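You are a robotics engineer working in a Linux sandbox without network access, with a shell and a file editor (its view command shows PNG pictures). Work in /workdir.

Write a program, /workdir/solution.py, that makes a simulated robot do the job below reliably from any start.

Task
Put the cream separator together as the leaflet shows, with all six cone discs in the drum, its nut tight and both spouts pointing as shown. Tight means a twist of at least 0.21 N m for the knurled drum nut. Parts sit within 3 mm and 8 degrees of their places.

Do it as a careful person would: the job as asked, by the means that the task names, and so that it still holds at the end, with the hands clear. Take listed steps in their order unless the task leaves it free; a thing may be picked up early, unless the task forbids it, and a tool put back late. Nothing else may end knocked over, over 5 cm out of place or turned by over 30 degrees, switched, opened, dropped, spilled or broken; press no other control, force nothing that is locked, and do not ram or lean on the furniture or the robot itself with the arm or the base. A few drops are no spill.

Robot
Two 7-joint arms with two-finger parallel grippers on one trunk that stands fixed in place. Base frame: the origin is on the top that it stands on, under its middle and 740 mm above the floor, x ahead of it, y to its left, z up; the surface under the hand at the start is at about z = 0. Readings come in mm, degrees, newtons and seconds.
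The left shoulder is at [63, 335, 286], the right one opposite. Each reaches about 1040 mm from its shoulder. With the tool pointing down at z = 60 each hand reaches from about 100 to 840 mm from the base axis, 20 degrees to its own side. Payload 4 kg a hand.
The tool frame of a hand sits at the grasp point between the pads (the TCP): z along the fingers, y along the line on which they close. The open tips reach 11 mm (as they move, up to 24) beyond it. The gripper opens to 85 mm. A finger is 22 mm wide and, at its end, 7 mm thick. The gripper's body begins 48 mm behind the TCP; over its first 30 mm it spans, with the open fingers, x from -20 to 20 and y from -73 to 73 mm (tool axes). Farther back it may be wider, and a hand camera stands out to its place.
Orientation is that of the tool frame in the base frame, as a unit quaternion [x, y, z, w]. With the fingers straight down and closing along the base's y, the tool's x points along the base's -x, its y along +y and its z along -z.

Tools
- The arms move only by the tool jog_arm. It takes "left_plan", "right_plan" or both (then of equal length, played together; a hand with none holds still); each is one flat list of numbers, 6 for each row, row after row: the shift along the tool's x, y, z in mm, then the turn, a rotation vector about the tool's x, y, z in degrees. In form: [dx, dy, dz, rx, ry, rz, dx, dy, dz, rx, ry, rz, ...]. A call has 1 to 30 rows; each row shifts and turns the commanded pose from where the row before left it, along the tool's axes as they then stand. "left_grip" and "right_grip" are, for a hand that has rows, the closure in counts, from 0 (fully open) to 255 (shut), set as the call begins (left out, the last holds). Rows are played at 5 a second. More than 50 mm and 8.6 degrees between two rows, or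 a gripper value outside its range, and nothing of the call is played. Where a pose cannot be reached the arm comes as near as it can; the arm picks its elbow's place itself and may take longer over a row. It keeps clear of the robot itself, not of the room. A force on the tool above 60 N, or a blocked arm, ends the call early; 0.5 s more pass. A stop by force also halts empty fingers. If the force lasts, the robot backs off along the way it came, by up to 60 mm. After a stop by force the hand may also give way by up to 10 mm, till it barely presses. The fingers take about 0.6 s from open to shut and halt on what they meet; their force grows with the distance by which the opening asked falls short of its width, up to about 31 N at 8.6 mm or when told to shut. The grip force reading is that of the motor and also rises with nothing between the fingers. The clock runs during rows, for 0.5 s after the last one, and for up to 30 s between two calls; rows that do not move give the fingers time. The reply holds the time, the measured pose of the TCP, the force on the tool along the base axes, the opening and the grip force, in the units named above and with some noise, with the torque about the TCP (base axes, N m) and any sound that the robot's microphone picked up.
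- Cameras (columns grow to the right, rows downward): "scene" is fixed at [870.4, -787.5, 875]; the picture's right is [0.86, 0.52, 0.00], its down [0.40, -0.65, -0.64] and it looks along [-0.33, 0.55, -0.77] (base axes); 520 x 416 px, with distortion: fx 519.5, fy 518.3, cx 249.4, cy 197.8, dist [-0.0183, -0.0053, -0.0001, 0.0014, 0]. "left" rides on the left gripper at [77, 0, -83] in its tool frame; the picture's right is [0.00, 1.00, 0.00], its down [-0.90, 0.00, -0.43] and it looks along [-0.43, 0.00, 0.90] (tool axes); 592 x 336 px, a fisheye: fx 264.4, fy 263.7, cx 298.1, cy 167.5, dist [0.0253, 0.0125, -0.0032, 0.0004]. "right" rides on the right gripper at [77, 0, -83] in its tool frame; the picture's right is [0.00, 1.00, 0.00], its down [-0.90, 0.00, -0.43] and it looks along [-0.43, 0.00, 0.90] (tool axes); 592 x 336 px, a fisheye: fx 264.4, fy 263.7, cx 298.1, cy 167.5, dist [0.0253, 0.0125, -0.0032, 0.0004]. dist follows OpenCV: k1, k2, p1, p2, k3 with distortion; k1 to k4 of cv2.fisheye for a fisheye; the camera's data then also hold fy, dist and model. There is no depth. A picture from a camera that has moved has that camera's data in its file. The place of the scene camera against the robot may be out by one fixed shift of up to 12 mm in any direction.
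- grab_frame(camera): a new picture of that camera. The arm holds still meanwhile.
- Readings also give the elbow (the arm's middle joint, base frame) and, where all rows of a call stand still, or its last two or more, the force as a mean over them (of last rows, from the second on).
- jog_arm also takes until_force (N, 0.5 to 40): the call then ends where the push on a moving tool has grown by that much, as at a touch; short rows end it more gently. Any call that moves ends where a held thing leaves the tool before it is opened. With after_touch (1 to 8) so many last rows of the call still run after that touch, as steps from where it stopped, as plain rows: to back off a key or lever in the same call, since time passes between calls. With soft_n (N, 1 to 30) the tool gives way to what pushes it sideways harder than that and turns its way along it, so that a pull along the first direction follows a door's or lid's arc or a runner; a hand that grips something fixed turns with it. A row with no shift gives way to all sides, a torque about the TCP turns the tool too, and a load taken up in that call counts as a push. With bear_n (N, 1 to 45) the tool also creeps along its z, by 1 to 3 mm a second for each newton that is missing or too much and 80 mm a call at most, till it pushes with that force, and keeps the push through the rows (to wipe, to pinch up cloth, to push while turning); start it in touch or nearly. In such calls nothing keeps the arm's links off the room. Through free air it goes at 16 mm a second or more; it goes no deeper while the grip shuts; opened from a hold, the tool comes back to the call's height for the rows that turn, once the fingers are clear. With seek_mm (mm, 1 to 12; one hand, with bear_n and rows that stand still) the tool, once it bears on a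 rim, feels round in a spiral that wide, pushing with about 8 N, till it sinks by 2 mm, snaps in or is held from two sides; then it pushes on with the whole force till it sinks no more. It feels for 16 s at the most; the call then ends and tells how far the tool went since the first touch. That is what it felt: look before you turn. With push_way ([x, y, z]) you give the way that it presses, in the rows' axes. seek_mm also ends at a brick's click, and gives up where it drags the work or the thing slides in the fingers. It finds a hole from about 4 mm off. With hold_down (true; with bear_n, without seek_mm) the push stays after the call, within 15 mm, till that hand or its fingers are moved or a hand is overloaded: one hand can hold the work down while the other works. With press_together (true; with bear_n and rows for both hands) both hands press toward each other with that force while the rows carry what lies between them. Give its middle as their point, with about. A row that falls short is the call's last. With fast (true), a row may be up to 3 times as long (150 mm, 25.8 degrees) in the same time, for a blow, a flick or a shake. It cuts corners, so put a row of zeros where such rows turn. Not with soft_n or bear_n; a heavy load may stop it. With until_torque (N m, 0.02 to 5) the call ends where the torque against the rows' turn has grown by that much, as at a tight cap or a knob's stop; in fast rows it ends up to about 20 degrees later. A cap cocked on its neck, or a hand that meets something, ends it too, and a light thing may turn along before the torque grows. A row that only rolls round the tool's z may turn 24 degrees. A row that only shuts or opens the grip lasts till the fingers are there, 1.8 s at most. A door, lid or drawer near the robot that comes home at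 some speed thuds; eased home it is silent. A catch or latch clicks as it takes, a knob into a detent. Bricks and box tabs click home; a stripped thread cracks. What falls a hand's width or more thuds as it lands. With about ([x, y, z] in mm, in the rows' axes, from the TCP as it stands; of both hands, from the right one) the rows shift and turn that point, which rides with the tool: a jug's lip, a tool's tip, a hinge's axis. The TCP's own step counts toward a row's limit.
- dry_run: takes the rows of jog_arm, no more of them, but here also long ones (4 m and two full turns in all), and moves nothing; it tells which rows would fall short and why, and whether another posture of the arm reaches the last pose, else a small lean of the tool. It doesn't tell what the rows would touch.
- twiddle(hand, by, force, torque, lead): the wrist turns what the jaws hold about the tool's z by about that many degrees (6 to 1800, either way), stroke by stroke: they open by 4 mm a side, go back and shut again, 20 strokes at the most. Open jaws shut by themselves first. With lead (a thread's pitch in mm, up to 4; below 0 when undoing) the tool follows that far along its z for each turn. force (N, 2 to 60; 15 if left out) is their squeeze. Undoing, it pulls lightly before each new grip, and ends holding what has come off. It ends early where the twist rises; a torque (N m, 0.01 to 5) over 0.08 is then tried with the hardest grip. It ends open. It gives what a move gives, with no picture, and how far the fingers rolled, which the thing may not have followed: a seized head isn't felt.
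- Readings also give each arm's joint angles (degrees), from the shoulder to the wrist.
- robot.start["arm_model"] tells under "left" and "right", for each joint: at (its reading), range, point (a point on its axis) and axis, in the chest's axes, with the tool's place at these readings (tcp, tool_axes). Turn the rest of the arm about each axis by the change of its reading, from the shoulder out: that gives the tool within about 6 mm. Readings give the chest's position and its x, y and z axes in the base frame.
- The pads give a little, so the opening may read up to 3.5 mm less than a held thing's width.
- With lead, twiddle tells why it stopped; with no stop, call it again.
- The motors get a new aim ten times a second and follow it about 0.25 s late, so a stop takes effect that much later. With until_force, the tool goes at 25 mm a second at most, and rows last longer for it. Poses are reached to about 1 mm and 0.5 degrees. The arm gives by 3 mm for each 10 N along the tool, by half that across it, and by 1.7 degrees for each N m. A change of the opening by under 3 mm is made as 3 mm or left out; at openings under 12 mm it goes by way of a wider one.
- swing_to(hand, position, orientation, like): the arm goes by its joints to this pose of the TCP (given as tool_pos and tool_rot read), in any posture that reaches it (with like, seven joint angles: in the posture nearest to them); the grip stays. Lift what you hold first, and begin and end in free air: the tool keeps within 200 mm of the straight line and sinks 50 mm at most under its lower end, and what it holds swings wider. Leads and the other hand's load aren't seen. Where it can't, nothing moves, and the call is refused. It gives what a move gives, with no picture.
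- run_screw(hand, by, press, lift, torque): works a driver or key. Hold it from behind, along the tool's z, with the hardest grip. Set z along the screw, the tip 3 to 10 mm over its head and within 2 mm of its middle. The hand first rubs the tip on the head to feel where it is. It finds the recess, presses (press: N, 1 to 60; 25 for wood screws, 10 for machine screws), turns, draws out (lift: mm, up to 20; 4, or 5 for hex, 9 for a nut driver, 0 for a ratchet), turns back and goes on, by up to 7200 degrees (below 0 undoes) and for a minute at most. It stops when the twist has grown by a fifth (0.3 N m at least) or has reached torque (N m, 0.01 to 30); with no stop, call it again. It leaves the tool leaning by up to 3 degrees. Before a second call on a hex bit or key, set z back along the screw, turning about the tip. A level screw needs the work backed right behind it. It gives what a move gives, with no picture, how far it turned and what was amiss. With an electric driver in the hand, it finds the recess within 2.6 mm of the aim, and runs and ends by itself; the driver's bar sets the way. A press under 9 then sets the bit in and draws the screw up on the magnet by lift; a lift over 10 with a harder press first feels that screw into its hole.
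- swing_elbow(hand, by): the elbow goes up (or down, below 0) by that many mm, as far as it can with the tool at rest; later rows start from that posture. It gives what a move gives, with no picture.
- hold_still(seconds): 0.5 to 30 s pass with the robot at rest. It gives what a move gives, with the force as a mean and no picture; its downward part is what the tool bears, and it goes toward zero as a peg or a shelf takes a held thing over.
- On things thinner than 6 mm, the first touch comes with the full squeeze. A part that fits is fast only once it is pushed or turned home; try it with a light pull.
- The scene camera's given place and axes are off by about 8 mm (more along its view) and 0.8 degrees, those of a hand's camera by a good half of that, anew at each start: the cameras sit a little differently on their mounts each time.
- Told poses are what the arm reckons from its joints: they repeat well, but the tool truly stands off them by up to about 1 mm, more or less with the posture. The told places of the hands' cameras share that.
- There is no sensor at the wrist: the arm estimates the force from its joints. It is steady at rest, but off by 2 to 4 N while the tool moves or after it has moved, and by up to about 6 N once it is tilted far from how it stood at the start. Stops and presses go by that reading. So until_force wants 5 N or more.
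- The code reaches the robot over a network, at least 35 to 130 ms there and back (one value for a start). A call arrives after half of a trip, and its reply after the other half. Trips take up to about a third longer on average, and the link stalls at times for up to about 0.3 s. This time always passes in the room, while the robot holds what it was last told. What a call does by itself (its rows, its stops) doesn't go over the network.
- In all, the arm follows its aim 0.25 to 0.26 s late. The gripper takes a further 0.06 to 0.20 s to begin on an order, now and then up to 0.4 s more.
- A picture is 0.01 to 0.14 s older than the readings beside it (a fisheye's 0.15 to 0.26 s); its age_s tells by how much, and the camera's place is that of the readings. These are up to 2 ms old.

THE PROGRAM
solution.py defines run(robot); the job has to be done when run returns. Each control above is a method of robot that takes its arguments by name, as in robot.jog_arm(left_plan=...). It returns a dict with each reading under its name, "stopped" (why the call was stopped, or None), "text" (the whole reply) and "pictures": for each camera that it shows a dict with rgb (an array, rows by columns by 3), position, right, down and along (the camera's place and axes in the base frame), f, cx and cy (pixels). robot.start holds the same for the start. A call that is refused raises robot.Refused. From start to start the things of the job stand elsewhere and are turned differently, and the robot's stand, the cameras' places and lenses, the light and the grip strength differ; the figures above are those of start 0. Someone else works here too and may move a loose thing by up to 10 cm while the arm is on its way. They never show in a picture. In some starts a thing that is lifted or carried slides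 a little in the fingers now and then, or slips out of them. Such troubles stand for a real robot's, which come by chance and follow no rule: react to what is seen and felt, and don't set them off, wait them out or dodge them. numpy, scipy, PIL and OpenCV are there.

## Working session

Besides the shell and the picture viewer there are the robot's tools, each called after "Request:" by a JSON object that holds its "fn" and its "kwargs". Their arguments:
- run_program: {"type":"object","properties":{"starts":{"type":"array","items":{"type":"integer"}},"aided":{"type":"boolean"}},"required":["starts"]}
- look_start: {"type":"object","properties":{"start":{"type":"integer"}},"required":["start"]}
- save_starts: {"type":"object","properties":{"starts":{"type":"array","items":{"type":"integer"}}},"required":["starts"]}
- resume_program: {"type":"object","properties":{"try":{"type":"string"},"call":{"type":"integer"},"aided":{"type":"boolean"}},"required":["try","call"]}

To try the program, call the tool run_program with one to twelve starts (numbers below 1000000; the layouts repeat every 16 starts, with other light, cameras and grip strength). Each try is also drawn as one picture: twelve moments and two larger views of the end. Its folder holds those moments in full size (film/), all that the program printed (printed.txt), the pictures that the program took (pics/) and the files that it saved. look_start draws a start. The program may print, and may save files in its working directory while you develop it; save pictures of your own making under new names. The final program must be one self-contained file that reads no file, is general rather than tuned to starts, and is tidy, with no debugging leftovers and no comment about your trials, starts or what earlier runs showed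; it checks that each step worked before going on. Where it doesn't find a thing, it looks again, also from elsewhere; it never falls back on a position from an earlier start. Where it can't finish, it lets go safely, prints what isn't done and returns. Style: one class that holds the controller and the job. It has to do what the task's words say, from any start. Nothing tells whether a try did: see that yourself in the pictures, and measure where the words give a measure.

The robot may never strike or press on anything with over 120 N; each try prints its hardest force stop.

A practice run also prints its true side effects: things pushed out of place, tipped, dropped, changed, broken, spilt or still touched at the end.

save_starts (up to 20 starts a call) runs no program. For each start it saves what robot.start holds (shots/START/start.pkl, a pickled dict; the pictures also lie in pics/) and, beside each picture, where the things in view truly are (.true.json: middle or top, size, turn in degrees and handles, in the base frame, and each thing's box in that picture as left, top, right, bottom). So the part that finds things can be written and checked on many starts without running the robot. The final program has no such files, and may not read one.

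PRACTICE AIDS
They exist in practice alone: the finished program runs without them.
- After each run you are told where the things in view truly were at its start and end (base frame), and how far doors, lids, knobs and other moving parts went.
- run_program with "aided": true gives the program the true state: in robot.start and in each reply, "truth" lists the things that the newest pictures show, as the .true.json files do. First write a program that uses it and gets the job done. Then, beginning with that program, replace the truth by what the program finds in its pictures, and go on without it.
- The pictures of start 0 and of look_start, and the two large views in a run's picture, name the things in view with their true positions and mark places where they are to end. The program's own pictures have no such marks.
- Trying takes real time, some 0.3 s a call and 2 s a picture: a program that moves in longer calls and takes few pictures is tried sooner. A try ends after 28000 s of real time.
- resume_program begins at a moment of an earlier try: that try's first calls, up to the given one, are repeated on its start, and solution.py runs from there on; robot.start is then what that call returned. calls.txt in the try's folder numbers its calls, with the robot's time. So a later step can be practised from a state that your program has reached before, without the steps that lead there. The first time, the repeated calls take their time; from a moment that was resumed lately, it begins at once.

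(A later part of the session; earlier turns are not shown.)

```bash
cd /workdir; python -c "import ast;ast.parse(open('solution.py').read())"; grep -n "^class \|^def run" solution.py; grep -n "open(\|pickle\|truth\|imwrite" solution.py
```

```text
1331:class Assembler:
2566:def run(robot):
```

Request:
{"fn": "run_program", "kwargs": {"starts": [307,308,309,310,311,312,313,314,315,316,317,318]}}

```text
start 307: the program ran to its end; ended at 716 s after 386 calls; force stops 0; side effects: none; picture: runs/079_start307/film.png
truly, at the start (base frame, mm): separator stand middle [510.0, -180.0, 62.0], turned 89.0 degrees; crank middle [442.0, 52.0, 21.0], turned 101.0 degrees; drum bottom middle [668.0, -244.0, 42.0], turned -31.0 degrees; sealing ring middle [520.0, -403.0, 24.0], turned 88.0 degrees; cone disc middle [677.0, -494.0, 29.0], turned 88.0 degrees; cone disc middle [680.0, -409.0, 29.0], turned 88.0 degrees; cone disc middle [683.0, -324.0, 29.0], turned 88.0 degrees; cone disc middle [597.0, -491.0, 29.0], turned 88.0 degrees; cone disc middle [600.0, -406.0, 29.0], turned 88.0 degrees; cone disc middle [603.0, -321.0, 29.0], turned 88.0 degrees; drum hood middle [523.0, -318.0, 35.0], turned 88.0 degrees; skim milk spout middle [643.0, 117.0, 44.0], turned 51.0 degrees; cream spout middle [538.0, 104.0, 31.0], turned 151.0 degrees; float chamber middle [607.0, 360.0, 27.0], turned 111.0 degrees; float middle [523.0, -599.0, 14.0], turned 124.0 degrees; milk tank middle [430.0, 218.0, 53.0], turned 101.0 degrees
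truly, at the end (base frame, mm): separator stand middle [510.0, -180.0, 62.0], turned 88.0 degrees; crank middle [512.0, -108.0, 47.0], turned 88.0 degrees; skim milk spout middle [528.0, -205.0, 134.0], turned 88.0 degrees; cream spout middle [528.0, -177.0, 183.0], turned 88.0 degrees; float chamber middle [510.0, -191.0, 219.0], turned 46.0 degrees; float middle [510.0, -190.0, 224.0], turned 172.0 degrees; milk tank middle [511.0, -191.0, 277.0], turned 70.0 degrees; tap rod middle [511.0, -192.0, 293.0], turned -132.0 degrees; left separator board middle [560.0, -404.0, 22.0], turned 88.0 degrees; separator leaflet middle [241.0, -424.0, 133.0], turned 91.0 degrees; right separator board middle [526.0, 160.0, 5.0], turned 101.0 degrees
Trying again: the skim milk spout needed another grip.
The separator is put together.

start 308: the program ran to its end; ended at 795 s after 397 calls; force stops 0; side effects: none; picture: runs/079_start308/film.png
truly, at the start (base frame, mm): separator stand middle [520.0, -75.0, 62.0], turned 90.0 degrees; crank middle [423.0, 149.0, 21.0], turned 88.0 degrees; drum bottom middle [471.0, -413.0, 52.0], turned 47.0 degrees; sealing ring middle [515.0, -321.0, 24.0], turned 90.0 degrees; cone disc middle [676.0, -406.0, 29.0], turned 90.0 degrees; cone disc middle [675.0, -321.0, 29.0], turned 90.0 degrees; cone disc middle [675.0, -236.0, 29.0], turned 90.0 degrees; cone disc middle [596.0, -406.0, 29.0], turned 90.0 degrees; cone disc middle [595.0, -321.0, 29.0], turned 90.0 degrees; cone disc middle [595.0, -236.0, 29.0], turned 90.0 degrees; drum hood middle [673.0, -75.0, 25.0], turned 31.0 degrees; skim milk spout middle [632.0, 171.0, 44.0], turned 38.0 degrees; cream spout middle [527.0, 180.0, 31.0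], turned 138.0 degrees; float chamber middle [653.0, 369.0, 31.0], turned -144.0 degrees; float middle [410.0, -288.0, 24.0], turned 84.0 degrees; milk tank middle [446.0, 314.0, 53.0], turned 88.0 degrees
truly, at the end (base frame, mm): separator stand middle [520.0, -75.0, 62.0], turned 90.0 degrees; crank middle [520.0, -2.0, 47.0], turned 90.0 degrees; skim milk spout middle [539.0, -99.0, 134.0], turned 91.0 degrees; cream spout middle [540.0, -73.0, 183.0], turned 90.0 degrees; float chamber middle [521.0, -87.0, 219.0], turned 173.0 degrees; milk tank middle [521.0, -87.0, 277.0], turned 30.0 degrees; tap rod middle [521.0, -87.0, 293.0], turned 103.0 degrees; separator leaflet middle [248.0, -360.0, 133.0], turned 87.0 degrees; left separator board middle [555.0, -321.0, 22.0], turned 90.0 degrees; right separator board middle [527.0, 237.0, 5.0], turned 88.0 degrees
Trying again: the crank did not come up.
Trying again: the drum nut left the fingers.
Trying again: the tap was not quite in its place.
The separator is put together.

start 309: the program ran to its end; ended at 836 s after 417 calls; force stops 0; side effects: none; picture: runs/079_start309/film.png
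truly, at the start (base frame, mm): separator stand middle [509.0, -79.0, 62.0], turned 93.0 degrees; crank middle [431.0, 138.0, 21.0], turned 92.0 degrees; drum bottom middle [401.0, -429.0, 52.0], turned 8.0 degrees; sealing ring middle [505.0, -320.0, 24.0], turned 90.0 degrees; cone disc middle [665.0, -405.0, 29.0], turned 90.0 degrees; cone disc middle [665.0, -320.0, 29.0], turned 90.0 degrees; cone disc middle [665.0, -235.0, 29.0], turned 90.0 degrees; cone disc middle [585.0, -405.0, 29.0], turned 90.0 degrees; cone disc middle [585.0, -320.0, 29.0], turned 90.0 degrees; cone disc middle [585.0, -235.0, 29.0], turned 90.0 degrees; drum hood middle [691.0, -108.0, 25.0], turned 127.0 degrees; skim milk spout middle [638.0, 174.0, 44.0], turned 42.0 degrees; cream spout middle [533.0, 175.0, 31.0], turned 142.0 degrees; float chamber middle [632.0, 433.0, 26.0], turned 9.0 degrees; float middle [498.0, -436.0, 24.0], turned 54.0 degrees; milk tank middle [491.0, 398.0, 51.0], turned 5.0 degrees
truly, at the end (base frame, mm): separator stand middle [510.0, -79.0, 62.0], turned 93.0 degrees; crank middle [506.0, -6.0, 47.0], turned 93.0 degrees; skim milk spout middle [530.0, -101.0, 134.0], turned 94.0 degrees; cream spout middle [528.0, -75.0, 183.0], turned 93.0 degrees; float chamber middle [510.0, -89.0, 219.0], turned -47.0 degrees; milk tank middle [510.0, -89.0, 277.0], turned -57.0 degrees; tap rod middle [510.0, -88.0, 293.0], turned 100.0 degrees; separator leaflet middle [240.0, -353.0, 133.0], turned 89.0 degrees; left separator board middle [545.0, -320.0, 22.0], turned 90.0 degrees; right separator board middle [529.0, 232.0, 5.0], turned 92.0 degrees
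Trying again: the cream spout is no longer where it was.
Trying again: the tap was not quite in its place.
Trying again: the tap was not quite in its place.
The separator is put together.

start 310: the program ran to its end; ended at 829 s after 444 calls; force stops 0; side effects: none; picture: runs/079_start310/film.png
truly, at the start (base frame, mm): separator stand middle [523.0, -171.0, 62.0], turned 81.0 degrees; crank middle [425.0, 33.0, 21.0], turned 93.0 degrees; drum bottom middle [485.0, -522.0, 52.0], turned -19.0 degrees; sealing ring middle [508.0, -421.0, 24.0], turned 91.0 degrees; cone disc middle [670.0, -502.0, 29.0], turned 91.0 degrees; cone disc middle [668.0, -417.0, 29.0], turned 91.0 degrees; cone disc middle [666.0, -332.0, 29.0], turned 91.0 degrees; cone disc middle [590.0, -504.0, 29.0], turned 91.0 degrees; cone disc middle [588.0, -419.0, 29.0], turned 91.0 degrees; cone disc middle [586.0, -334.0, 29.0], turned 91.0 degrees; drum hood middle [562.0, -637.0, 25.0], turned 35.0 degrees; skim milk spout middle [632.0, 70.0, 44.0], turned 43.0 degrees; cream spout middle [527.0, 72.0, 31.0], turned 143.0 degrees; float chamber middle [647.0, 316.0, 27.0], turned 11.0 degrees; float middle [388.0, -141.0, 14.0], turned 142.0 degrees; milk tank middle [395.0, 271.0, 53.0], turned -56.0 degrees
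truly, at the end (base frame, mm): separator stand middle [523.0, -171.0, 62.0], turned 81.0 degrees; crank middle [535.0, -99.0, 47.0], turned 81.0 degrees; skim milk spout middle [538.0, -198.0, 134.0], turned 80.0 degrees; cream spout middle [542.0, -170.0, 183.0], turned 82.0 degrees; float chamber middle [522.0, -180.0, 219.0], turned -20.0 degrees; milk tank middle [523.0, -181.0, 277.0], turned -85.0 degrees; tap rod middle [523.0, -180.0, 293.0], turned 111.0 degrees; left separator board middle [548.0, -420.0, 22.0], turned 91.0 degrees; separator leaflet middle [243.0, -410.0, 133.0], turned 82.0 degrees; right separator board middle [523.0, 128.0, 5.0], turned 93.0 degrees
Trying again: the drum hood did not come up.
Trying again: the skim milk spout needed another grip.
Trying again: the tap was not quite in its place.
Trying again: the tap was not quite in its place.
Trying again: the tap was not quite in its place.
The separator is put together.

start 311: the program ran to its end; ended at 671 s after 353 calls; force stops 0; side effects: none; picture: runs/079_start311/film.png
truly, at the start (base frame, mm): separator stand middle [520.0, -76.0, 62.0], turned 104.0 degrees; crank middle [442.0, 171.0, 21.0], turned 88.0 degrees; drum bottom middle [569.0, -479.0, 42.0], turned 50.0 degrees; sealing ring middle [507.0, -311.0, 24.0], turned 87.0 degrees; cone disc middle [662.0, -406.0, 29.0], turned 87.0 degrees; cone disc middle [667.0, -321.0, 29.0], turned 87.0 degrees; cone disc middle [672.0, -236.0, 29.0], turned 87.0 degrees; cone disc middle [582.0, -401.0, 29.0], turned 87.0 degrees; cone disc middle [587.0, -316.0, 29.0], turned 87.0 degrees; cone disc middle [592.0, -231.0, 29.0], turned 87.0 degrees; drum hood middle [356.0, 37.0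, 25.0], turned 137.0 degrees; skim milk spout middle [652.0, 190.0, 44.0], turned 38.0 degrees; cream spout middle [547.0, 201.0, 31.0], turned 138.0 degrees; float chamber middle [654.0, 438.0, 27.0], turned 12.0 degrees; float middle [397.0, -291.0, 24.0], turned -55.0 degrees; milk tank middle [478.0, 401.0, 53.0], turned 86.0 degrees
truly, at the end (base frame, mm): separator stand middle [520.0, -76.0, 62.0], turned 104.0 degrees; crank middle [502.0, -5.0, 47.0], turned 104.0 degrees; skim milk spout middle [545.0, -95.0, 134.0], turned 105.0 degrees; cream spout middle [538.0, -69.0, 183.0], turned 104.0 degrees; float chamber middle [523.0, -86.0, 219.0], turned -45.0 degrees; milk tank middle [524.0, -86.0, 277.0], turned 11.0 degrees; tap rod middle [525.0, -86.0, 293.0], turned 103.0 degrees; separator leaflet middle [246.0, -366.0, 133.0], turned 88.0 degrees; left separator board middle [547.0, -314.0, 22.0], turned 87.0 degrees; right separator board middle [547.0, 258.0, 5.0], turned 88.0 degrees
The separator is put together.

start 312: the program ran to its end; ended at 704 s after 397 calls; force stops 0; side effects: none; picture: runs/079_start312/film.png
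truly, at the start (base frame, mm): separator stand middle [537.0, -175.0, 62.0], turned 83.0 degrees; crank middle [435.0, 71.0, 21.0], turned 86.0 degrees; drum bottom middle [422.0, -587.0, 42.0], turned 158.0 degrees; sealing ring middle [508.0, -410.0, 24.0], turned 88.0 degrees; cone disc middle [666.0, -499.0, 29.0], turned 88.0 degrees; cone disc middle [668.0, -414.0, 29.0], turned 88.0 degrees; cone disc middle [671.0, -329.0, 29.0], turned 88.0 degrees; cone disc middle [586.0, -497.0, 29.0], turned 88.0 degrees; cone disc middle [588.0, -412.0, 29.0], turned 88.0 degrees; cone disc middle [591.0, -327.0, 29.0], turned 88.0 degrees; drum hood middle [679.0, -77.0, 25.0], turned 128.0 degrees; skim milk spout middle [645.0, 82.0, 44.0], turned 36.0 degrees; cream spout middle [541.0, 97.0, 31.0], turned 136.0 degrees; float chamber middle [713.0, 323.0, 26.0], turned -91.0 degrees; float middle [505.0, -600.0, 14.0], turned -81.0 degrees; milk tank middle [503.0, 311.0, 53.0], turned -126.0 degrees
truly, at the end (base frame, mm): separator stand middle [537.0, -175.0, 62.0], turned 83.0 degrees; crank middle [546.0, -103.0, 47.0], turned 83.0 degrees; skim milk spout middle [552.0, -202.0, 134.0], turned 83.0 degrees; cream spout middle [556.0, -176.0, 183.0], turned 82.0 degrees; float chamber middle [535.0, -187.0, 219.0], turned -91.0 degrees; milk tank middle [536.0, -186.0, 277.0], turned 114.0 degrees; tap rod middle [537.0, -186.0, 293.0], turned 107.0 degrees; separator leaflet middle [250.0, -431.0, 133.0], turned 92.0 degrees; left separator board middle [548.0, -411.0, 22.0], turned 88.0 degrees; right separator board middle [543.0, 153.0, 5.0], turned 86.0 degrees
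Trying again: the skim milk spout needed another grip.
The separator is put together.

start 313: the program ran to its end; ended at 200 s after 96 calls; force stops 0; side effects: none; picture: runs/079_start313/film.png
truly, at the start (base frame, mm): separator stand middle [517.0, -174.0, 62.0], turned 96.0 degrees; crank middle [461.0, 62.0, 21.0], turned 89.0 degrees; drum bottom middle [497.0, -504.0, 52.0], turned 86.0 degrees; sealing ring middle [503.0, -419.0, 24.0], turned 86.0 degrees; cone disc middle [657.0, -515.0, 29.0], turned 86.0 degrees; cone disc middle [663.0, -430.0, 29.0], turned 86.0 degrees; cone disc middle [669.0, -346.0, 29.0], turned 86.0 degrees; cone disc middle [577.0, -510.0, 29.0], turned 86.0 degrees; cone disc middle [583.0, -425.0, 29.0], turned 86.0 degrees; cone disc middle [589.0, -340.0, 29.0], turned 86.0 degrees; drum hood middle [509.0, -335.0, 35.0], turned 86.0 degrees; skim milk spout middle [670.0, 87.0, 44.0], turned 39.0 degrees; cream spout middle [565.0, 94.0, 31.0], turned 139.0 degrees; float chamber middle [707.0, 335.0, 27.0], turned 86.0 degrees; float middle [417.0, -527.0, 24.0], turned -153.0 degrees; milk tank middle [560.0, 334.0, 49.0], turned 172.0 degrees
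truly, at the end (base frame, mm): separator stand middle [580.0, -180.0, 62.0], turned 93.0 degrees; crank middle [461.0, 62.0, 21.0], turned 89.0 degrees; drum bottom middle [497.0, -504.0, 52.0], turned 86.0 degrees; sealing ring middle [503.0, -419.0, 24.0], turned 86.0 degrees; cone disc middle [657.0, -515.0, 29.0], turned 86.0 degrees; cone disc middle [663.0, -430.0, 29.0], turned 86.0 degrees; cone disc middle [669.0, -346.0, 29.0], turned 86.0 degrees; cone disc middle [577.0, -510.0, 29.0], turned 86.0 degrees; cone disc middle [583.0, -425.0, 29.0], turned 86.0 degrees; cone disc middle [589.0, -340.0, 29.0], turned 86.0 degrees; drum hood middle [509.0, -335.0, 35.0], turned 86.0 degrees; skim milk spout middle [670.0, 87.0, 44.0], turned 39.0 degrees; cream spout middle [565.0, 94.0, 31.0], turned 139.0 degrees; float chamber middle [707.0, 335.0, 27.0], turned 86.0 degrees; float middle [417.0, -527.0, 24.0], turned -153.0 degrees; milk tank middle [560.0, 334.0, 49.0], turned 172.0 degrees
Trying again: the stand is not where it was.
Trying again: the left arm was stopped on its way.
Trying again: the left arm was stopped on its way.
Trying again: the left arm was stopped on its way.
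Giving up: this step failed too often.
Not fitted: crank, drum bottom, sealing ring, cone disc, cone disc, cone disc, cone disc, cone disc, cone disc, drum hood, drum nut, skim milk spout, cream spout, float chamber, float, milk tank, tap.

start 314: the program ran to its end; ended at 959 s after 479 calls; force stops 0; side effects: none; picture: runs/079_start314/film.png
truly, at the start (base frame, mm): separator stand middle [520.0, -75.0, 62.0], turned 90.0 degrees; crank middle [429.0, 168.0, 21.0], turned 84.0 degrees; drum bottom middle [512.0, -469.0, 42.0], turned 102.0 degrees; sealing ring middle [502.0, -312.0, 24.0], turned 89.0 degrees; cone disc middle [661.0, -400.0, 29.0], turned 89.0 degrees; cone disc middle [662.0, -315.0, 29.0], turned 89.0 degrees; cone disc middle [664.0, -230.0, 29.0], turned 89.0 degrees; cone disc middle [581.0, -399.0, 29.0], turned 89.0 degrees; cone disc middle [582.0, -314.0, 29.0], turned 89.0 degrees; cone disc middle [584.0, -229.0, 29.0], turned 89.0 degrees; drum hood middle [676.0, -90.0, 25.0], turned 121.0 degrees; skim milk spout middle [640.0, 174.0, 44.0], turned 34.0 degrees; cream spout middle [536.0, 190.0, 31.0], turned 134.0 degrees; float chamber middle [621.0, 381.0, 31.0], turned 175.0 degrees; float middle [597.0, -486.0, 14.0], turned 27.0 degrees; milk tank middle [467.0, 393.0, 53.0], turned -117.0 degrees
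truly, at the end (base frame, mm): separator stand middle [520.0, -75.0, 62.0], turned 90.0 degrees; crank middle [521.0, -2.0, 47.0], turned 90.0 degrees; skim milk spout middle [539.0, -100.0, 134.0], turned 90.0 degrees; cream spout middle [539.0, -73.0, 183.0], turned 89.0 degrees; float chamber middle [520.0, -86.0, 219.0], turned 134.0 degrees; milk tank middle [519.0, -86.0, 277.0], turned -175.0 degrees; tap rod middle [520.0, -87.0, 293.0], turned 103.0 degrees; separator leaflet middle [245.0, -380.0, 133.0], turned 89.0 degrees; left separator board middle [542.0, -313.0, 22.0], turned 89.0 degrees; right separator board middle [540.0, 247.0, 5.0], turned 84.0 degrees
Trying again: the drum bottom left the fingers.
Trying again: the skim milk spout left the fingers.
Trying again: the skim milk spout needed another grip.
Trying again: the skim milk spout needed another grip.
Trying again: the skim milk spout left the fingers.
The separator is put together.

start 315: the program ran to its end; ended at 787 s after 405 calls; force stops 0; side effects: none; picture: runs/079_start315/film.png
truly, at the start (base frame, mm): separator stand middle [520.0, -75.0, 62.0], turned 90.0 degrees; crank middle [453.0, 138.0, 21.0], turned 93.0 degrees; drum bottom middle [545.0, -500.0, 42.0], turned 56.0 degrees; sealing ring middle [505.0, -320.0, 24.0], turned 90.0 degrees; cone disc middle [665.0, -405.0, 29.0], turned 90.0 degrees; cone disc middle [665.0, -320.0, 29.0], turned 90.0 degrees; cone disc middle [665.0, -235.0, 29.0], turned 90.0 degrees; cone disc middle [585.0, -405.0, 29.0], turned 90.0 degrees; cone disc middle [585.0, -320.0, 29.0], turned 90.0 degrees; cone disc middle [585.0, -235.0, 29.0], turned 90.0 degrees; drum hood middle [505.0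, -235.0, 35.0], turned 90.0 degrees; skim milk spout middle [696.0, -84.0, 34.0], turned -133.0 degrees; cream spout middle [556.0, 176.0, 31.0], turned 143.0 degrees; float chamber middle [712.0, 272.0, 31.0], turned -62.0 degrees; float middle [429.0, -481.0, 14.0], turned 57.0 degrees; milk tank middle [509.0, 417.0, 48.0], turned 122.0 degrees
truly, at the end (base frame, mm): separator stand middle [520.0, -75.0, 62.0], turned 90.0 degrees; skim milk spout middle [539.0, -99.0, 134.0], turned 90.0 degrees; cream spout middle [539.0, -72.0, 183.0], turned 90.0 degrees; float chamber middle [519.0, -86.0, 219.0], turned -104.0 degrees; milk tank middle [521.0, -86.0, 277.0], turned 52.0 degrees; tap rod middle [521.0, -87.0, 293.0], turned 104.0 degrees; separator leaflet middle [263.0, -387.0, 133.0], turned 88.0 degrees; left separator board middle [545.0, -320.0, 22.0], turned 90.0 degrees; right separator board middle [551.0, 233.0, 5.0], turned 93.0 degrees
Trying again: the skim milk spout did not come up.
The separator is put together.

start 316: the program ran to its end; ended at 712 s after 373 calls; force stops 0; side effects: none; picture: runs/079_start316/film.png
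truly, at the start (base frame, mm): separator stand middle [529.0, 26.0, 62.0], turned 86.0 degrees; crank middle [430.0, 251.0, 21.0], turned 90.0 degrees; drum bottom middle [574.0, -398.0, 42.0], turned -52.0 degrees; sealing ring middle [505.0, -220.0, 24.0], turned 90.0 degrees; cone disc middle [665.0, -305.0, 29.0], turned 90.0 degrees; cone disc middle [665.0, -220.0, 29.0], turned 90.0 degrees; cone disc middle [665.0, -135.0, 29.0], turned 90.0 degrees; cone disc middle [585.0, -305.0, 29.0], turned 90.0 degrees; cone disc middle [585.0, -220.0, 29.0], turned 90.0 degrees; cone disc middle [585.0, -135.0, 29.0], turned 90.0 degrees; drum hood middle [364.0, 94.0, 25.0], turned 24.0 degrees; skim milk spout middle [639.0, 279.0, 44.0], turned 40.0 degrees; cream spout middle [534.0, 285.0, 31.0], turned 140.0 degrees; float chamber middle [680.0, 491.0, 28.0], turned -143.0 degrees; float middle [455.0, -382.0, 14.0], turned 14.0 degrees; milk tank middle [477.0, 480.0, 53.0], turned 8.0 degrees
truly, at the end (base frame, mm): separator stand middle [529.0, 26.0, 62.0], turned 86.0 degrees; crank middle [534.0, 98.0, 47.0], turned 86.0 degrees; skim milk spout middle [546.0, 1.0, 134.0], turned 87.0 degrees; cream spout middle [547.0, 28.0, 183.0], turned 87.0 degrees; float chamber middle [528.0, 15.0, 219.0], turned 169.0 degrees; milk tank middle [528.0, 15.0, 277.0], turned -60.0 degrees; tap rod middle [527.0, 15.0, 293.0], turned 115.0 degrees; right separator board middle [532.0, 342.0, 5.0], turned 90.0 degrees; separator leaflet middle [245.0, -240.0, 133.0], turned 98.0 degrees; left separator board middle [545.0, -220.0, 22.0], turned 90.0 degrees
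Trying again: the tap was not quite in its place.
The separator is put together.

start 317: the program ran to its end; ended at 705 s after 382 calls; force stops 0; side effects: none; picture: runs/079_start317/film.png
truly, at the start (base frame, mm): separator stand middle [520.0, -175.0, 62.0], turned 90.0 degrees; crank middle [434.0, 34.0, 21.0], turned 92.0 degrees; drum bottom middle [512.0, -603.0, 42.0], turned -6.0 degrees; sealing ring middle [503.0, -447.0, 24.0], turned 96.0 degrees; cone disc middle [671.0, -515.0, 29.0], turned 96.0 degrees; cone disc middle [662.0, -430.0, 29.0], turned 96.0 degrees; cone disc middle [654.0, -346.0, 29.0], turned 96.0 degrees; cone disc middle [592.0, -523.0, 29.0], turned 96.0 degrees; cone disc middle [583.0, -439.0, 29.0], turned 96.0 degrees; cone disc middle [574.0, -354.0, 29.0], turned 96.0 degrees; drum hood middle [686.0, -139.0, 25.0], turned -30.0 degrees; skim milk spout middle [642.0, 68.0, 44.0], turned 42.0 degrees; cream spout middle [537.0, 71.0, 31.0], turned 142.0 degrees; float chamber middle [683.0, 230.0, 31.0], turned 77.0 degrees; float middle [649.0, -255.0, 14.0], turned -116.0 degrees; milk tank middle [383.0, 280.0, 49.0], turned -129.0 degrees
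truly, at the end (base frame, mm): separator stand middle [520.0, -175.0, 62.0], turned 90.0 degrees; skim milk spout middle [539.0, -200.0, 134.0], turned 89.0 degrees; cream spout middle [540.0, -174.0, 183.0], turned 89.0 degrees; float chamber middle [520.0, -187.0, 219.0], turned 11.0 degrees; float middle [520.0, -188.0, 224.0], turned -44.0 degrees; milk tank middle [521.0, -187.0, 277.0], turned -111.0 degrees; tap rod middle [521.0, -187.0, 293.0], turned 123.0 degrees; left separator board middle [543.0, -443.0, 22.0], turned 96.0 degrees; separator leaflet middle [241.0, -479.0, 133.0], turned 91.0 degrees; right separator board middle [533.0, 127.0, 5.0], turned 92.0 degrees
Trying again: the skim milk spout needed another grip.
The separator is put together.

start 318: the program ran to its end; ended at 1018 s after 482 calls; force stops 0; side effects: none; picture: runs/079_start318/film.png
truly, at the start (base frame, mm): separator stand middle [518.0, -127.0, 62.0], turned 96.0 degrees; crank middle [435.0, 108.0, 21.0], turned 83.0 degrees; drum bottom middle [626.0, -534.0, 42.0], turned -5.0 degrees; sealing ring middle [502.0, -350.0, 24.0], turned 89.0 degrees; cone disc middle [661.0, -436.0, 29.0], turned 89.0 degrees; cone disc middle [662.0, -351.0, 29.0], turned 89.0 degrees; cone disc middle [663.0, -266.0, 29.0], turned 89.0 degrees; cone disc middle [581.0, -436.0, 29.0], turned 89.0 degrees; cone disc middle [582.0, -351.0, 29.0], turned 89.0 degrees; cone disc middle [583.0, -266.0, 29.0], turned 89.0 degrees; drum hood middle [655.0, -55.0, 25.0], turned 144.0 degrees; skim milk spout middle [646.0, 112.0, 44.0], turned 33.0 degrees; cream spout middle [543.0, 130.0, 31.0], turned 133.0 degrees; float chamber middle [627.0, 319.0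, 31.0], turned -99.0 degrees; float middle [437.0, -549.0, 14.0], turned -179.0 degrees; milk tank middle [446.0, 362.0, 51.0], turned -58.0 degrees
truly, at the end (base frame, mm): separator stand middle [518.0, -127.0, 62.0], turned 96.0 degrees; crank middle [510.0, -52.0, 47.0], turned 97.0 degrees; skim milk spout middle [539.0, -148.0, 134.0], turned 96.0 degrees; cream spout middle [537.0, -123.0, 183.0], turned 95.0 degrees; float chamber middle [519.0, -138.0, 219.0], turned -114.0 degrees; milk tank middle [519.0, -138.0, 277.0], turned -78.0 degrees; tap rod middle [519.0, -138.0, 293.0], turned 98.0 degrees; separator leaflet middle [244.0, -384.0, 133.0], turned 88.0 degrees; left separator board middle [542.0, -350.0, 22.0], turned 89.0 degrees; right separator board middle [547.0, 187.0, 5.0], turned 83.0 degrees
Trying again: the skim milk spout left the fingers.
Trying again: the skim milk spout left the fingers.
Trying again: the skim milk spout does not show between the fingers.
Trying again: the skim milk spout needed another grip.
Trying again: the skim milk spout needed another grip.
The separator is put together.
```

```bash
cd /workdir; ls runs/079_start313; cat runs/079_start313/calls.txt | cut -c1-260 | tail -50
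```

```text
calls.txt
film
film.png
pics
printed.txt
solution.py
47 97.5 s jog_arm
48 98.6 s swing_to
49 104.9 s swing_to
50 107.7 s jog_arm
51 107.8 s grab_frame
52 110.2 s jog_arm
53 110.3 s grab_frame
54 112.0 s jog_arm
55 112.1 s grab_frame
56 114.2 s jog_arm
57 114.3 s grab_frame
58 116.0 s jog_arm
59 116.1 s grab_frame
60 117.9 s jog_arm
61 118.0 s grab_frame
62 119.8 s jog_arm
63 119.9 s grab_frame
64 128.2 s jog_arm
65 128.3 s grab_frame
66 132.1 s jog_arm
67 132.5 s grab_frame
68 136.3 s jog_arm
69 136.4 s grab_frame
70 141.0 s jog_arm
71 146.2 s jog_arm
72 147.2 s swing_to
73 153.6 s swing_to
74 156.3 s jog_arm
75 156.5 s grab_frame
76 158.2 s jog_arm
77 158.4 s grab_frame
78 160.1 s jog_arm
79 160.2 s grab_frame
80 162.1 s jog_arm
81 162.3 s grab_frame
82 163.9 s jog_arm
83 164.1 s grab_frame
84 165.9 s jog_arm
85 166.0 s grab_frame
86 167.7 s jog_arm
87 167.8 s grab_frame
88 176.0 s jog_arm
89 176.1 s grab_frame
90 180.0 s jog_arm
91 180.1 s grab_frame
92 183.9 s jog_arm
93 184.1 s grab_frame
94 188.8 s jog_arm
95 194.0 s jog_arm
96 199.5 s jog_arm
```

View /workdir/runs/079_start313/film.png

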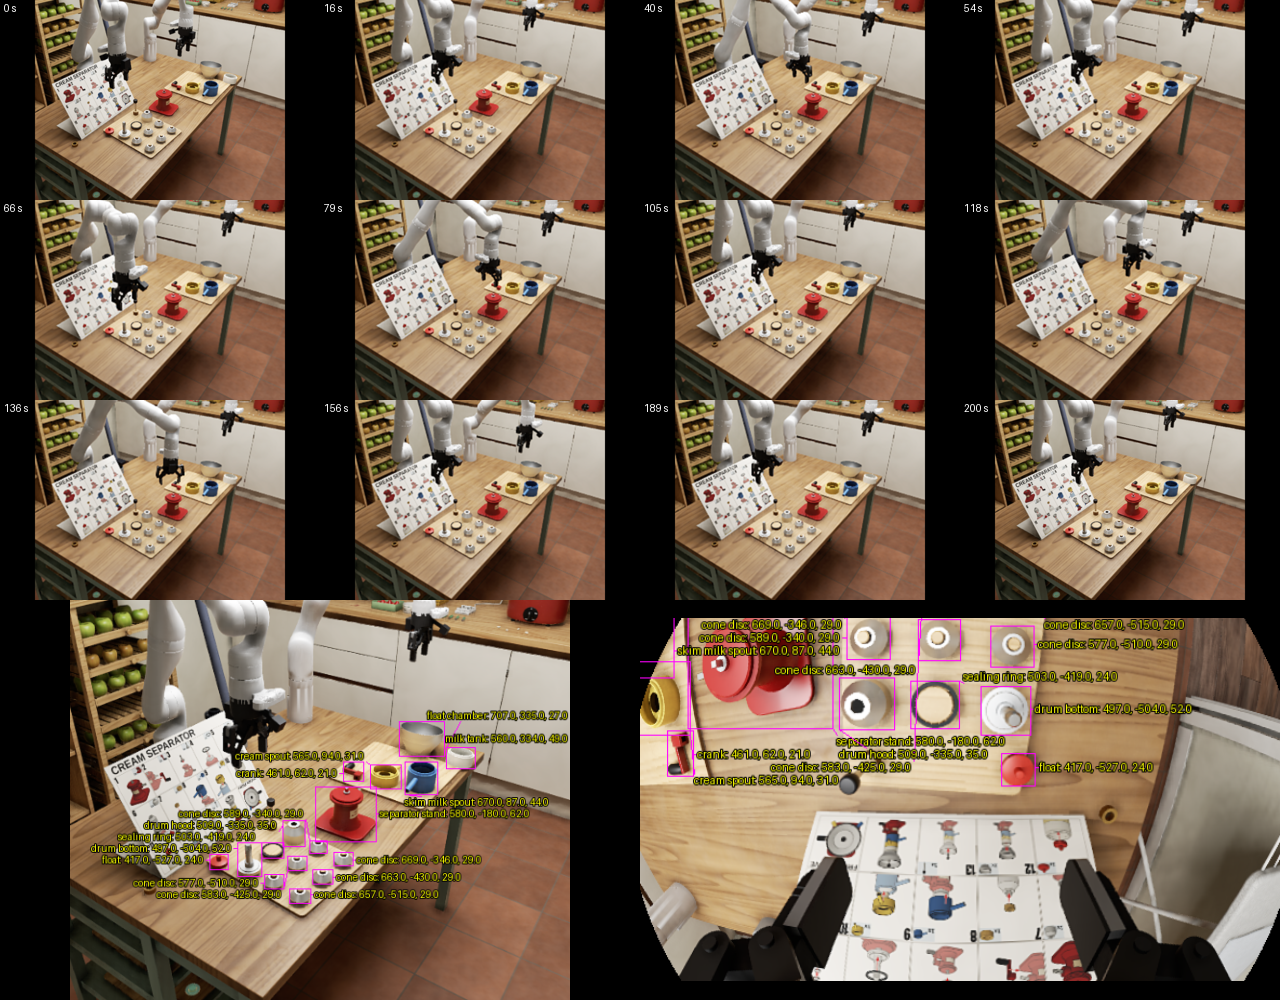

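```bash
cd /workdir/dev; cat p4_arm.py
```

```text
# ---------------------------------------------------------------------------------- the arms

HANDS = ('right', 'left')
OTHER = {'right': 'left', 'left': 'right'}
SIDE = {'right': -1, 'left': 1}
SHOULDER = {hand: np.array([62, 335 * SIDE[hand], 286.0]) for hand in HANDS}
UPPER_ARM, FOREARM, HAND = 421, 314, 310
WIDEST, MM_PER_COUNT = 85.3, 0.3345
PARKED = {hand: shift(470, SIDE[hand] * 450, 300) @ pointing_down(0) for hand in HANDS}
PARKED_JOINTS = {hand: [-16 * SIDE[hand], 22, 0, 80, 0, 78, -16 * SIDE[hand]] for hand in HANDS}
FELL_SHORT = ('out of reach', 'would meet', 'was blocked', 'leant on')


def elbow_for(hand, tool):
    """The highest place of the elbow for a tool pose, and the wrist's place."""
    wrist = tool[:3, 3] - HAND * tool[:3, 2]
    span = wrist - SHOULDER[hand]
    length = norm(span)
    along = min((length ** 2 + UPPER_ARM ** 2 - FOREARM ** 2) / (2 * length), UPPER_ARM)
    upward = unit(Z - span * span[2] / length ** 2)
    return (SHOULDER[hand] + along * span / length + np.sqrt(UPPER_ARM ** 2 - along ** 2) * upward,
            wrist)


def slack(hand, tool):
    """How far the arm stays within its limits at a tool pose, roughly in degrees."""
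    elbow, wrist = elbow_for(hand, tool)
    length = norm(wrist - SHOULDER[hand])
    forearm = (wrist - elbow) @ tool[:3, :3]
    bend = angle_between(forearm, Z)
    twisted = abs(bearing(forearm)) if tool[2, 2] < -0.75 else 0
    from_trunk = max(wrist[0], abs(wrist[1]) - 100) - 170
    from_other_arm = min(SIDE[hand] * wrist[1], SIDE[hand] * tool[1, 3]) + 250
    return min(min(724 - length, length - 260, from_trunk, from_other_arm) / 2,
               113 - bend, bend - 12, 160 - twisted)


def twist(hand, tool):
    """How far the wrist is twisted. Under a steep lean, much twist lowers the elbow."""
    elbow, wrist = elbow_for(hand, tool)
    return abs(bearing((wrist - elbow) @ tool[:3, :3]))


def lean_of(tool):
    return angle_between(tool[:3, 2], -Z)


def outward(hand, place):
    """The bearing of a place from the shoulder: the yaw at which the wrist is least twisted."""
    return bearing(place - SHOULDER[hand])


def within_reach(hand, tool, limit):
    """The tool's pose, drawn into the arm's range by up to limit if it lies beyond."""
    for _ in range(limit // 3):
        if slack(hand, tool) > 0:
            break
        toward = SHOULDER[hand] + 480 * heading(outward(hand, tool[:3, 3])) - tool[:3, 3]
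        tool = shift(3 * unit(toward * (1, 1, 0))) @ tool
    return tool


def upright(tool):
    """A pose above a hand that lies level: parking by way of it, the wrist does not flip over."""
    return shift(*tool[:2, 3], max(tool[2, 3], 300)) @ pointing_down(0)


def straight_way(hand, start, goal, step):
    """Poses from start to goal, one for each row; the wrist turns the way round that it can."""
    def coordinates(tool):
        lean = swing(-Z, tool[:3, 2])
        middle = outward(hand, elbow_for(hand, tool)[1])
        yaw = bearing((turn(-lean) @ tool)[:3, 0])
        return np.r_[tool[:3, 3], lean, middle + wrap(yaw - middle)]

    first = coordinates(start)
    change = coordinates(goal) - first
    turning = norm(change[3:6]) + abs(change[6])
    count = max(1, int(np.ceil(max(norm(change[:3]) / step, turning / 8.2))))
    return [shift(c[:3]) @ turn(c[3:6]) @ pointing_down(c[6])
            for c in first + np.outer(np.arange(1, count + 1) / count, change)]


def way_over(hand, start, goal, heights, points):
    """Poses that lead the tool, and the points that ride with it, over a height map to the goal."""
    way = [start, *straight_way(hand, start, goal, 44)]
    needed = np.array([pose[2, 3] + 22 - headroom(heights, pose, points) for pose in way])
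    needed = np.maximum(needed, np.maximum(np.r_[needed[1:], 0], np.r_[0, needed[:-1]]))
    needed = np.maximum(needed, [pose[2, 3] for pose in way])
    levels = np.minimum(np.maximum.accumulate(needed), np.maximum.accumulate(needed[::-1])[::-1])
    way = [within_reach(hand, raised(pose, level - pose[2, 3]), 12)
           for pose, level in zip(way, levels)]
    if np.abs(way[-1] - goal).max() > 0.01:
        way.append(goal)
    return way[1:] if levels[0] < start[2, 3] + 1 else way


def is_passable(hand, way):
    return all(slack(hand, pose) > -2 for pose in way)


def can_get_to(hand, tool, heights):
    """Whether an open hand can come to a pose from its parking place, and so go back too."""
    return is_passable(hand, way_over(hand, PARKED[hand], tool, heights, hand_points(85)))


def rows_along(poses):
    return [np.r_[change[:3, 3], rotation_vector(change)]
            for change in (inverse(a) @ b for a, b in zip(poses, poses[1:]))]


def rolls(angle):
    """Rows that turn the tool about its own axis."""
    count = int(abs(angle) // 20) + 1
    return [np.r_[0, 0, 0, 0, 0, angle / count]] * count


def arm_room(heights, hand, tool):
    """How far the underside of the upper arm and the forearm stays above a height map."""
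    elbow, wrist = elbow_for(hand, tool)
    upper, lower = np.linspace(SHOULDER[hand], elbow, 24)[4:], np.linspace(elbow, wrist, 12)
    return headroom(heights, shift(-58 * Z), np.vstack([upper, lower]))


def opened(grip, play=12):
    """An opening of the fingers that leaves a gripped part so much play."""
    return min(grip.width + play, WIDEST)


def hand_boxes(opening):
    """Boxes round one half of the hand, camera and wrist: two corners and a spacing of points."""
    tip, half = tip_reach(opening), opening / 2
    return [((-11, half, tip - 12), (11, half + 7, tip), 5),
            ((-14, half, tip - 30), (14, half + 15, tip - 12), 9),
            ((-20, half, -48), (20, half + 28, tip - 30), 13),
            ((-20, 0, -78), (20, 50 + 0.27 * opening, -48), 14),
            ((40, 0, -100), (92, 15, -66), 15), ((-54, 0, -122), (-40, 20, -72), 15),
            ((-40, 0, -100), (40, 40, -78), 16), ((-44, 0, -310), (44, 44, -140), 30)]


@functools.lru_cache(32)
def hand_points(opening):
    """Points all over the hand, in the tool's frame."""
    boxes = ([np.linspace(a, b, int((b - a) / step) + 2) for a, b in zip(low, high)]
             for low, high, step in hand_boxes(opening))
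    points = np.vstack([np.stack(np.meshgrid(*axes), -1).reshape(-1, 3) for axes in boxes])
    return np.vstack([points, points * (1, -1, 1)])


def fouls(opening, points, margin=0):
    """Whether the hand, coming in along its fingers, meets one of these points in its frame."""
    points = np.c_[points[:, 0], np.abs(points[:, 1]), points[:, 2]]
    return any(((points[:, :2] + margin > low[:2]).all(1) & (points - margin < high).all(1)).any()
               for low, high, _ in hand_boxes(opening))


def from_under(roof, heights, tool, opening, part):
    """Where a hand that draws a part back along its fingers is out from under a roof, if it can.

    roof, part: points on them. heights: a height map that includes the roof.
    """
    roof, part = apply(inverse(tool), roof), apply(inverse(tool), part)
    behind_part = ((roof > part.min(0) - 4) & (roof < part.max(0) + 4))[:, :2].all(1)
    if behind_part.any() or fouls(opening, roof, 4):
        return None
    points = np.vstack([hand_points(opening), part])
    poses = (tool @ shift(0, 0, -back) for back in range(50, 200, 15))
    return next((pose for pose in poses if headroom(heights, pose, points) > 0), None)


def hands_clash(between, held_width, openings):
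    """Whether a hand that comes in and shuts meets the other one, which then opens and leaves.

    between: the pose of the hand that comes, in the other one's frame.
    """
    holding = apply(inverse(between), hand_points(held_width))
    come = apply(between, hand_points(min(openings)))
    return (any(fouls(opening, holding, 3) for opening in openings)
            or any(fouls(held_width + play, come, 3) for play in (0, 12)))
```

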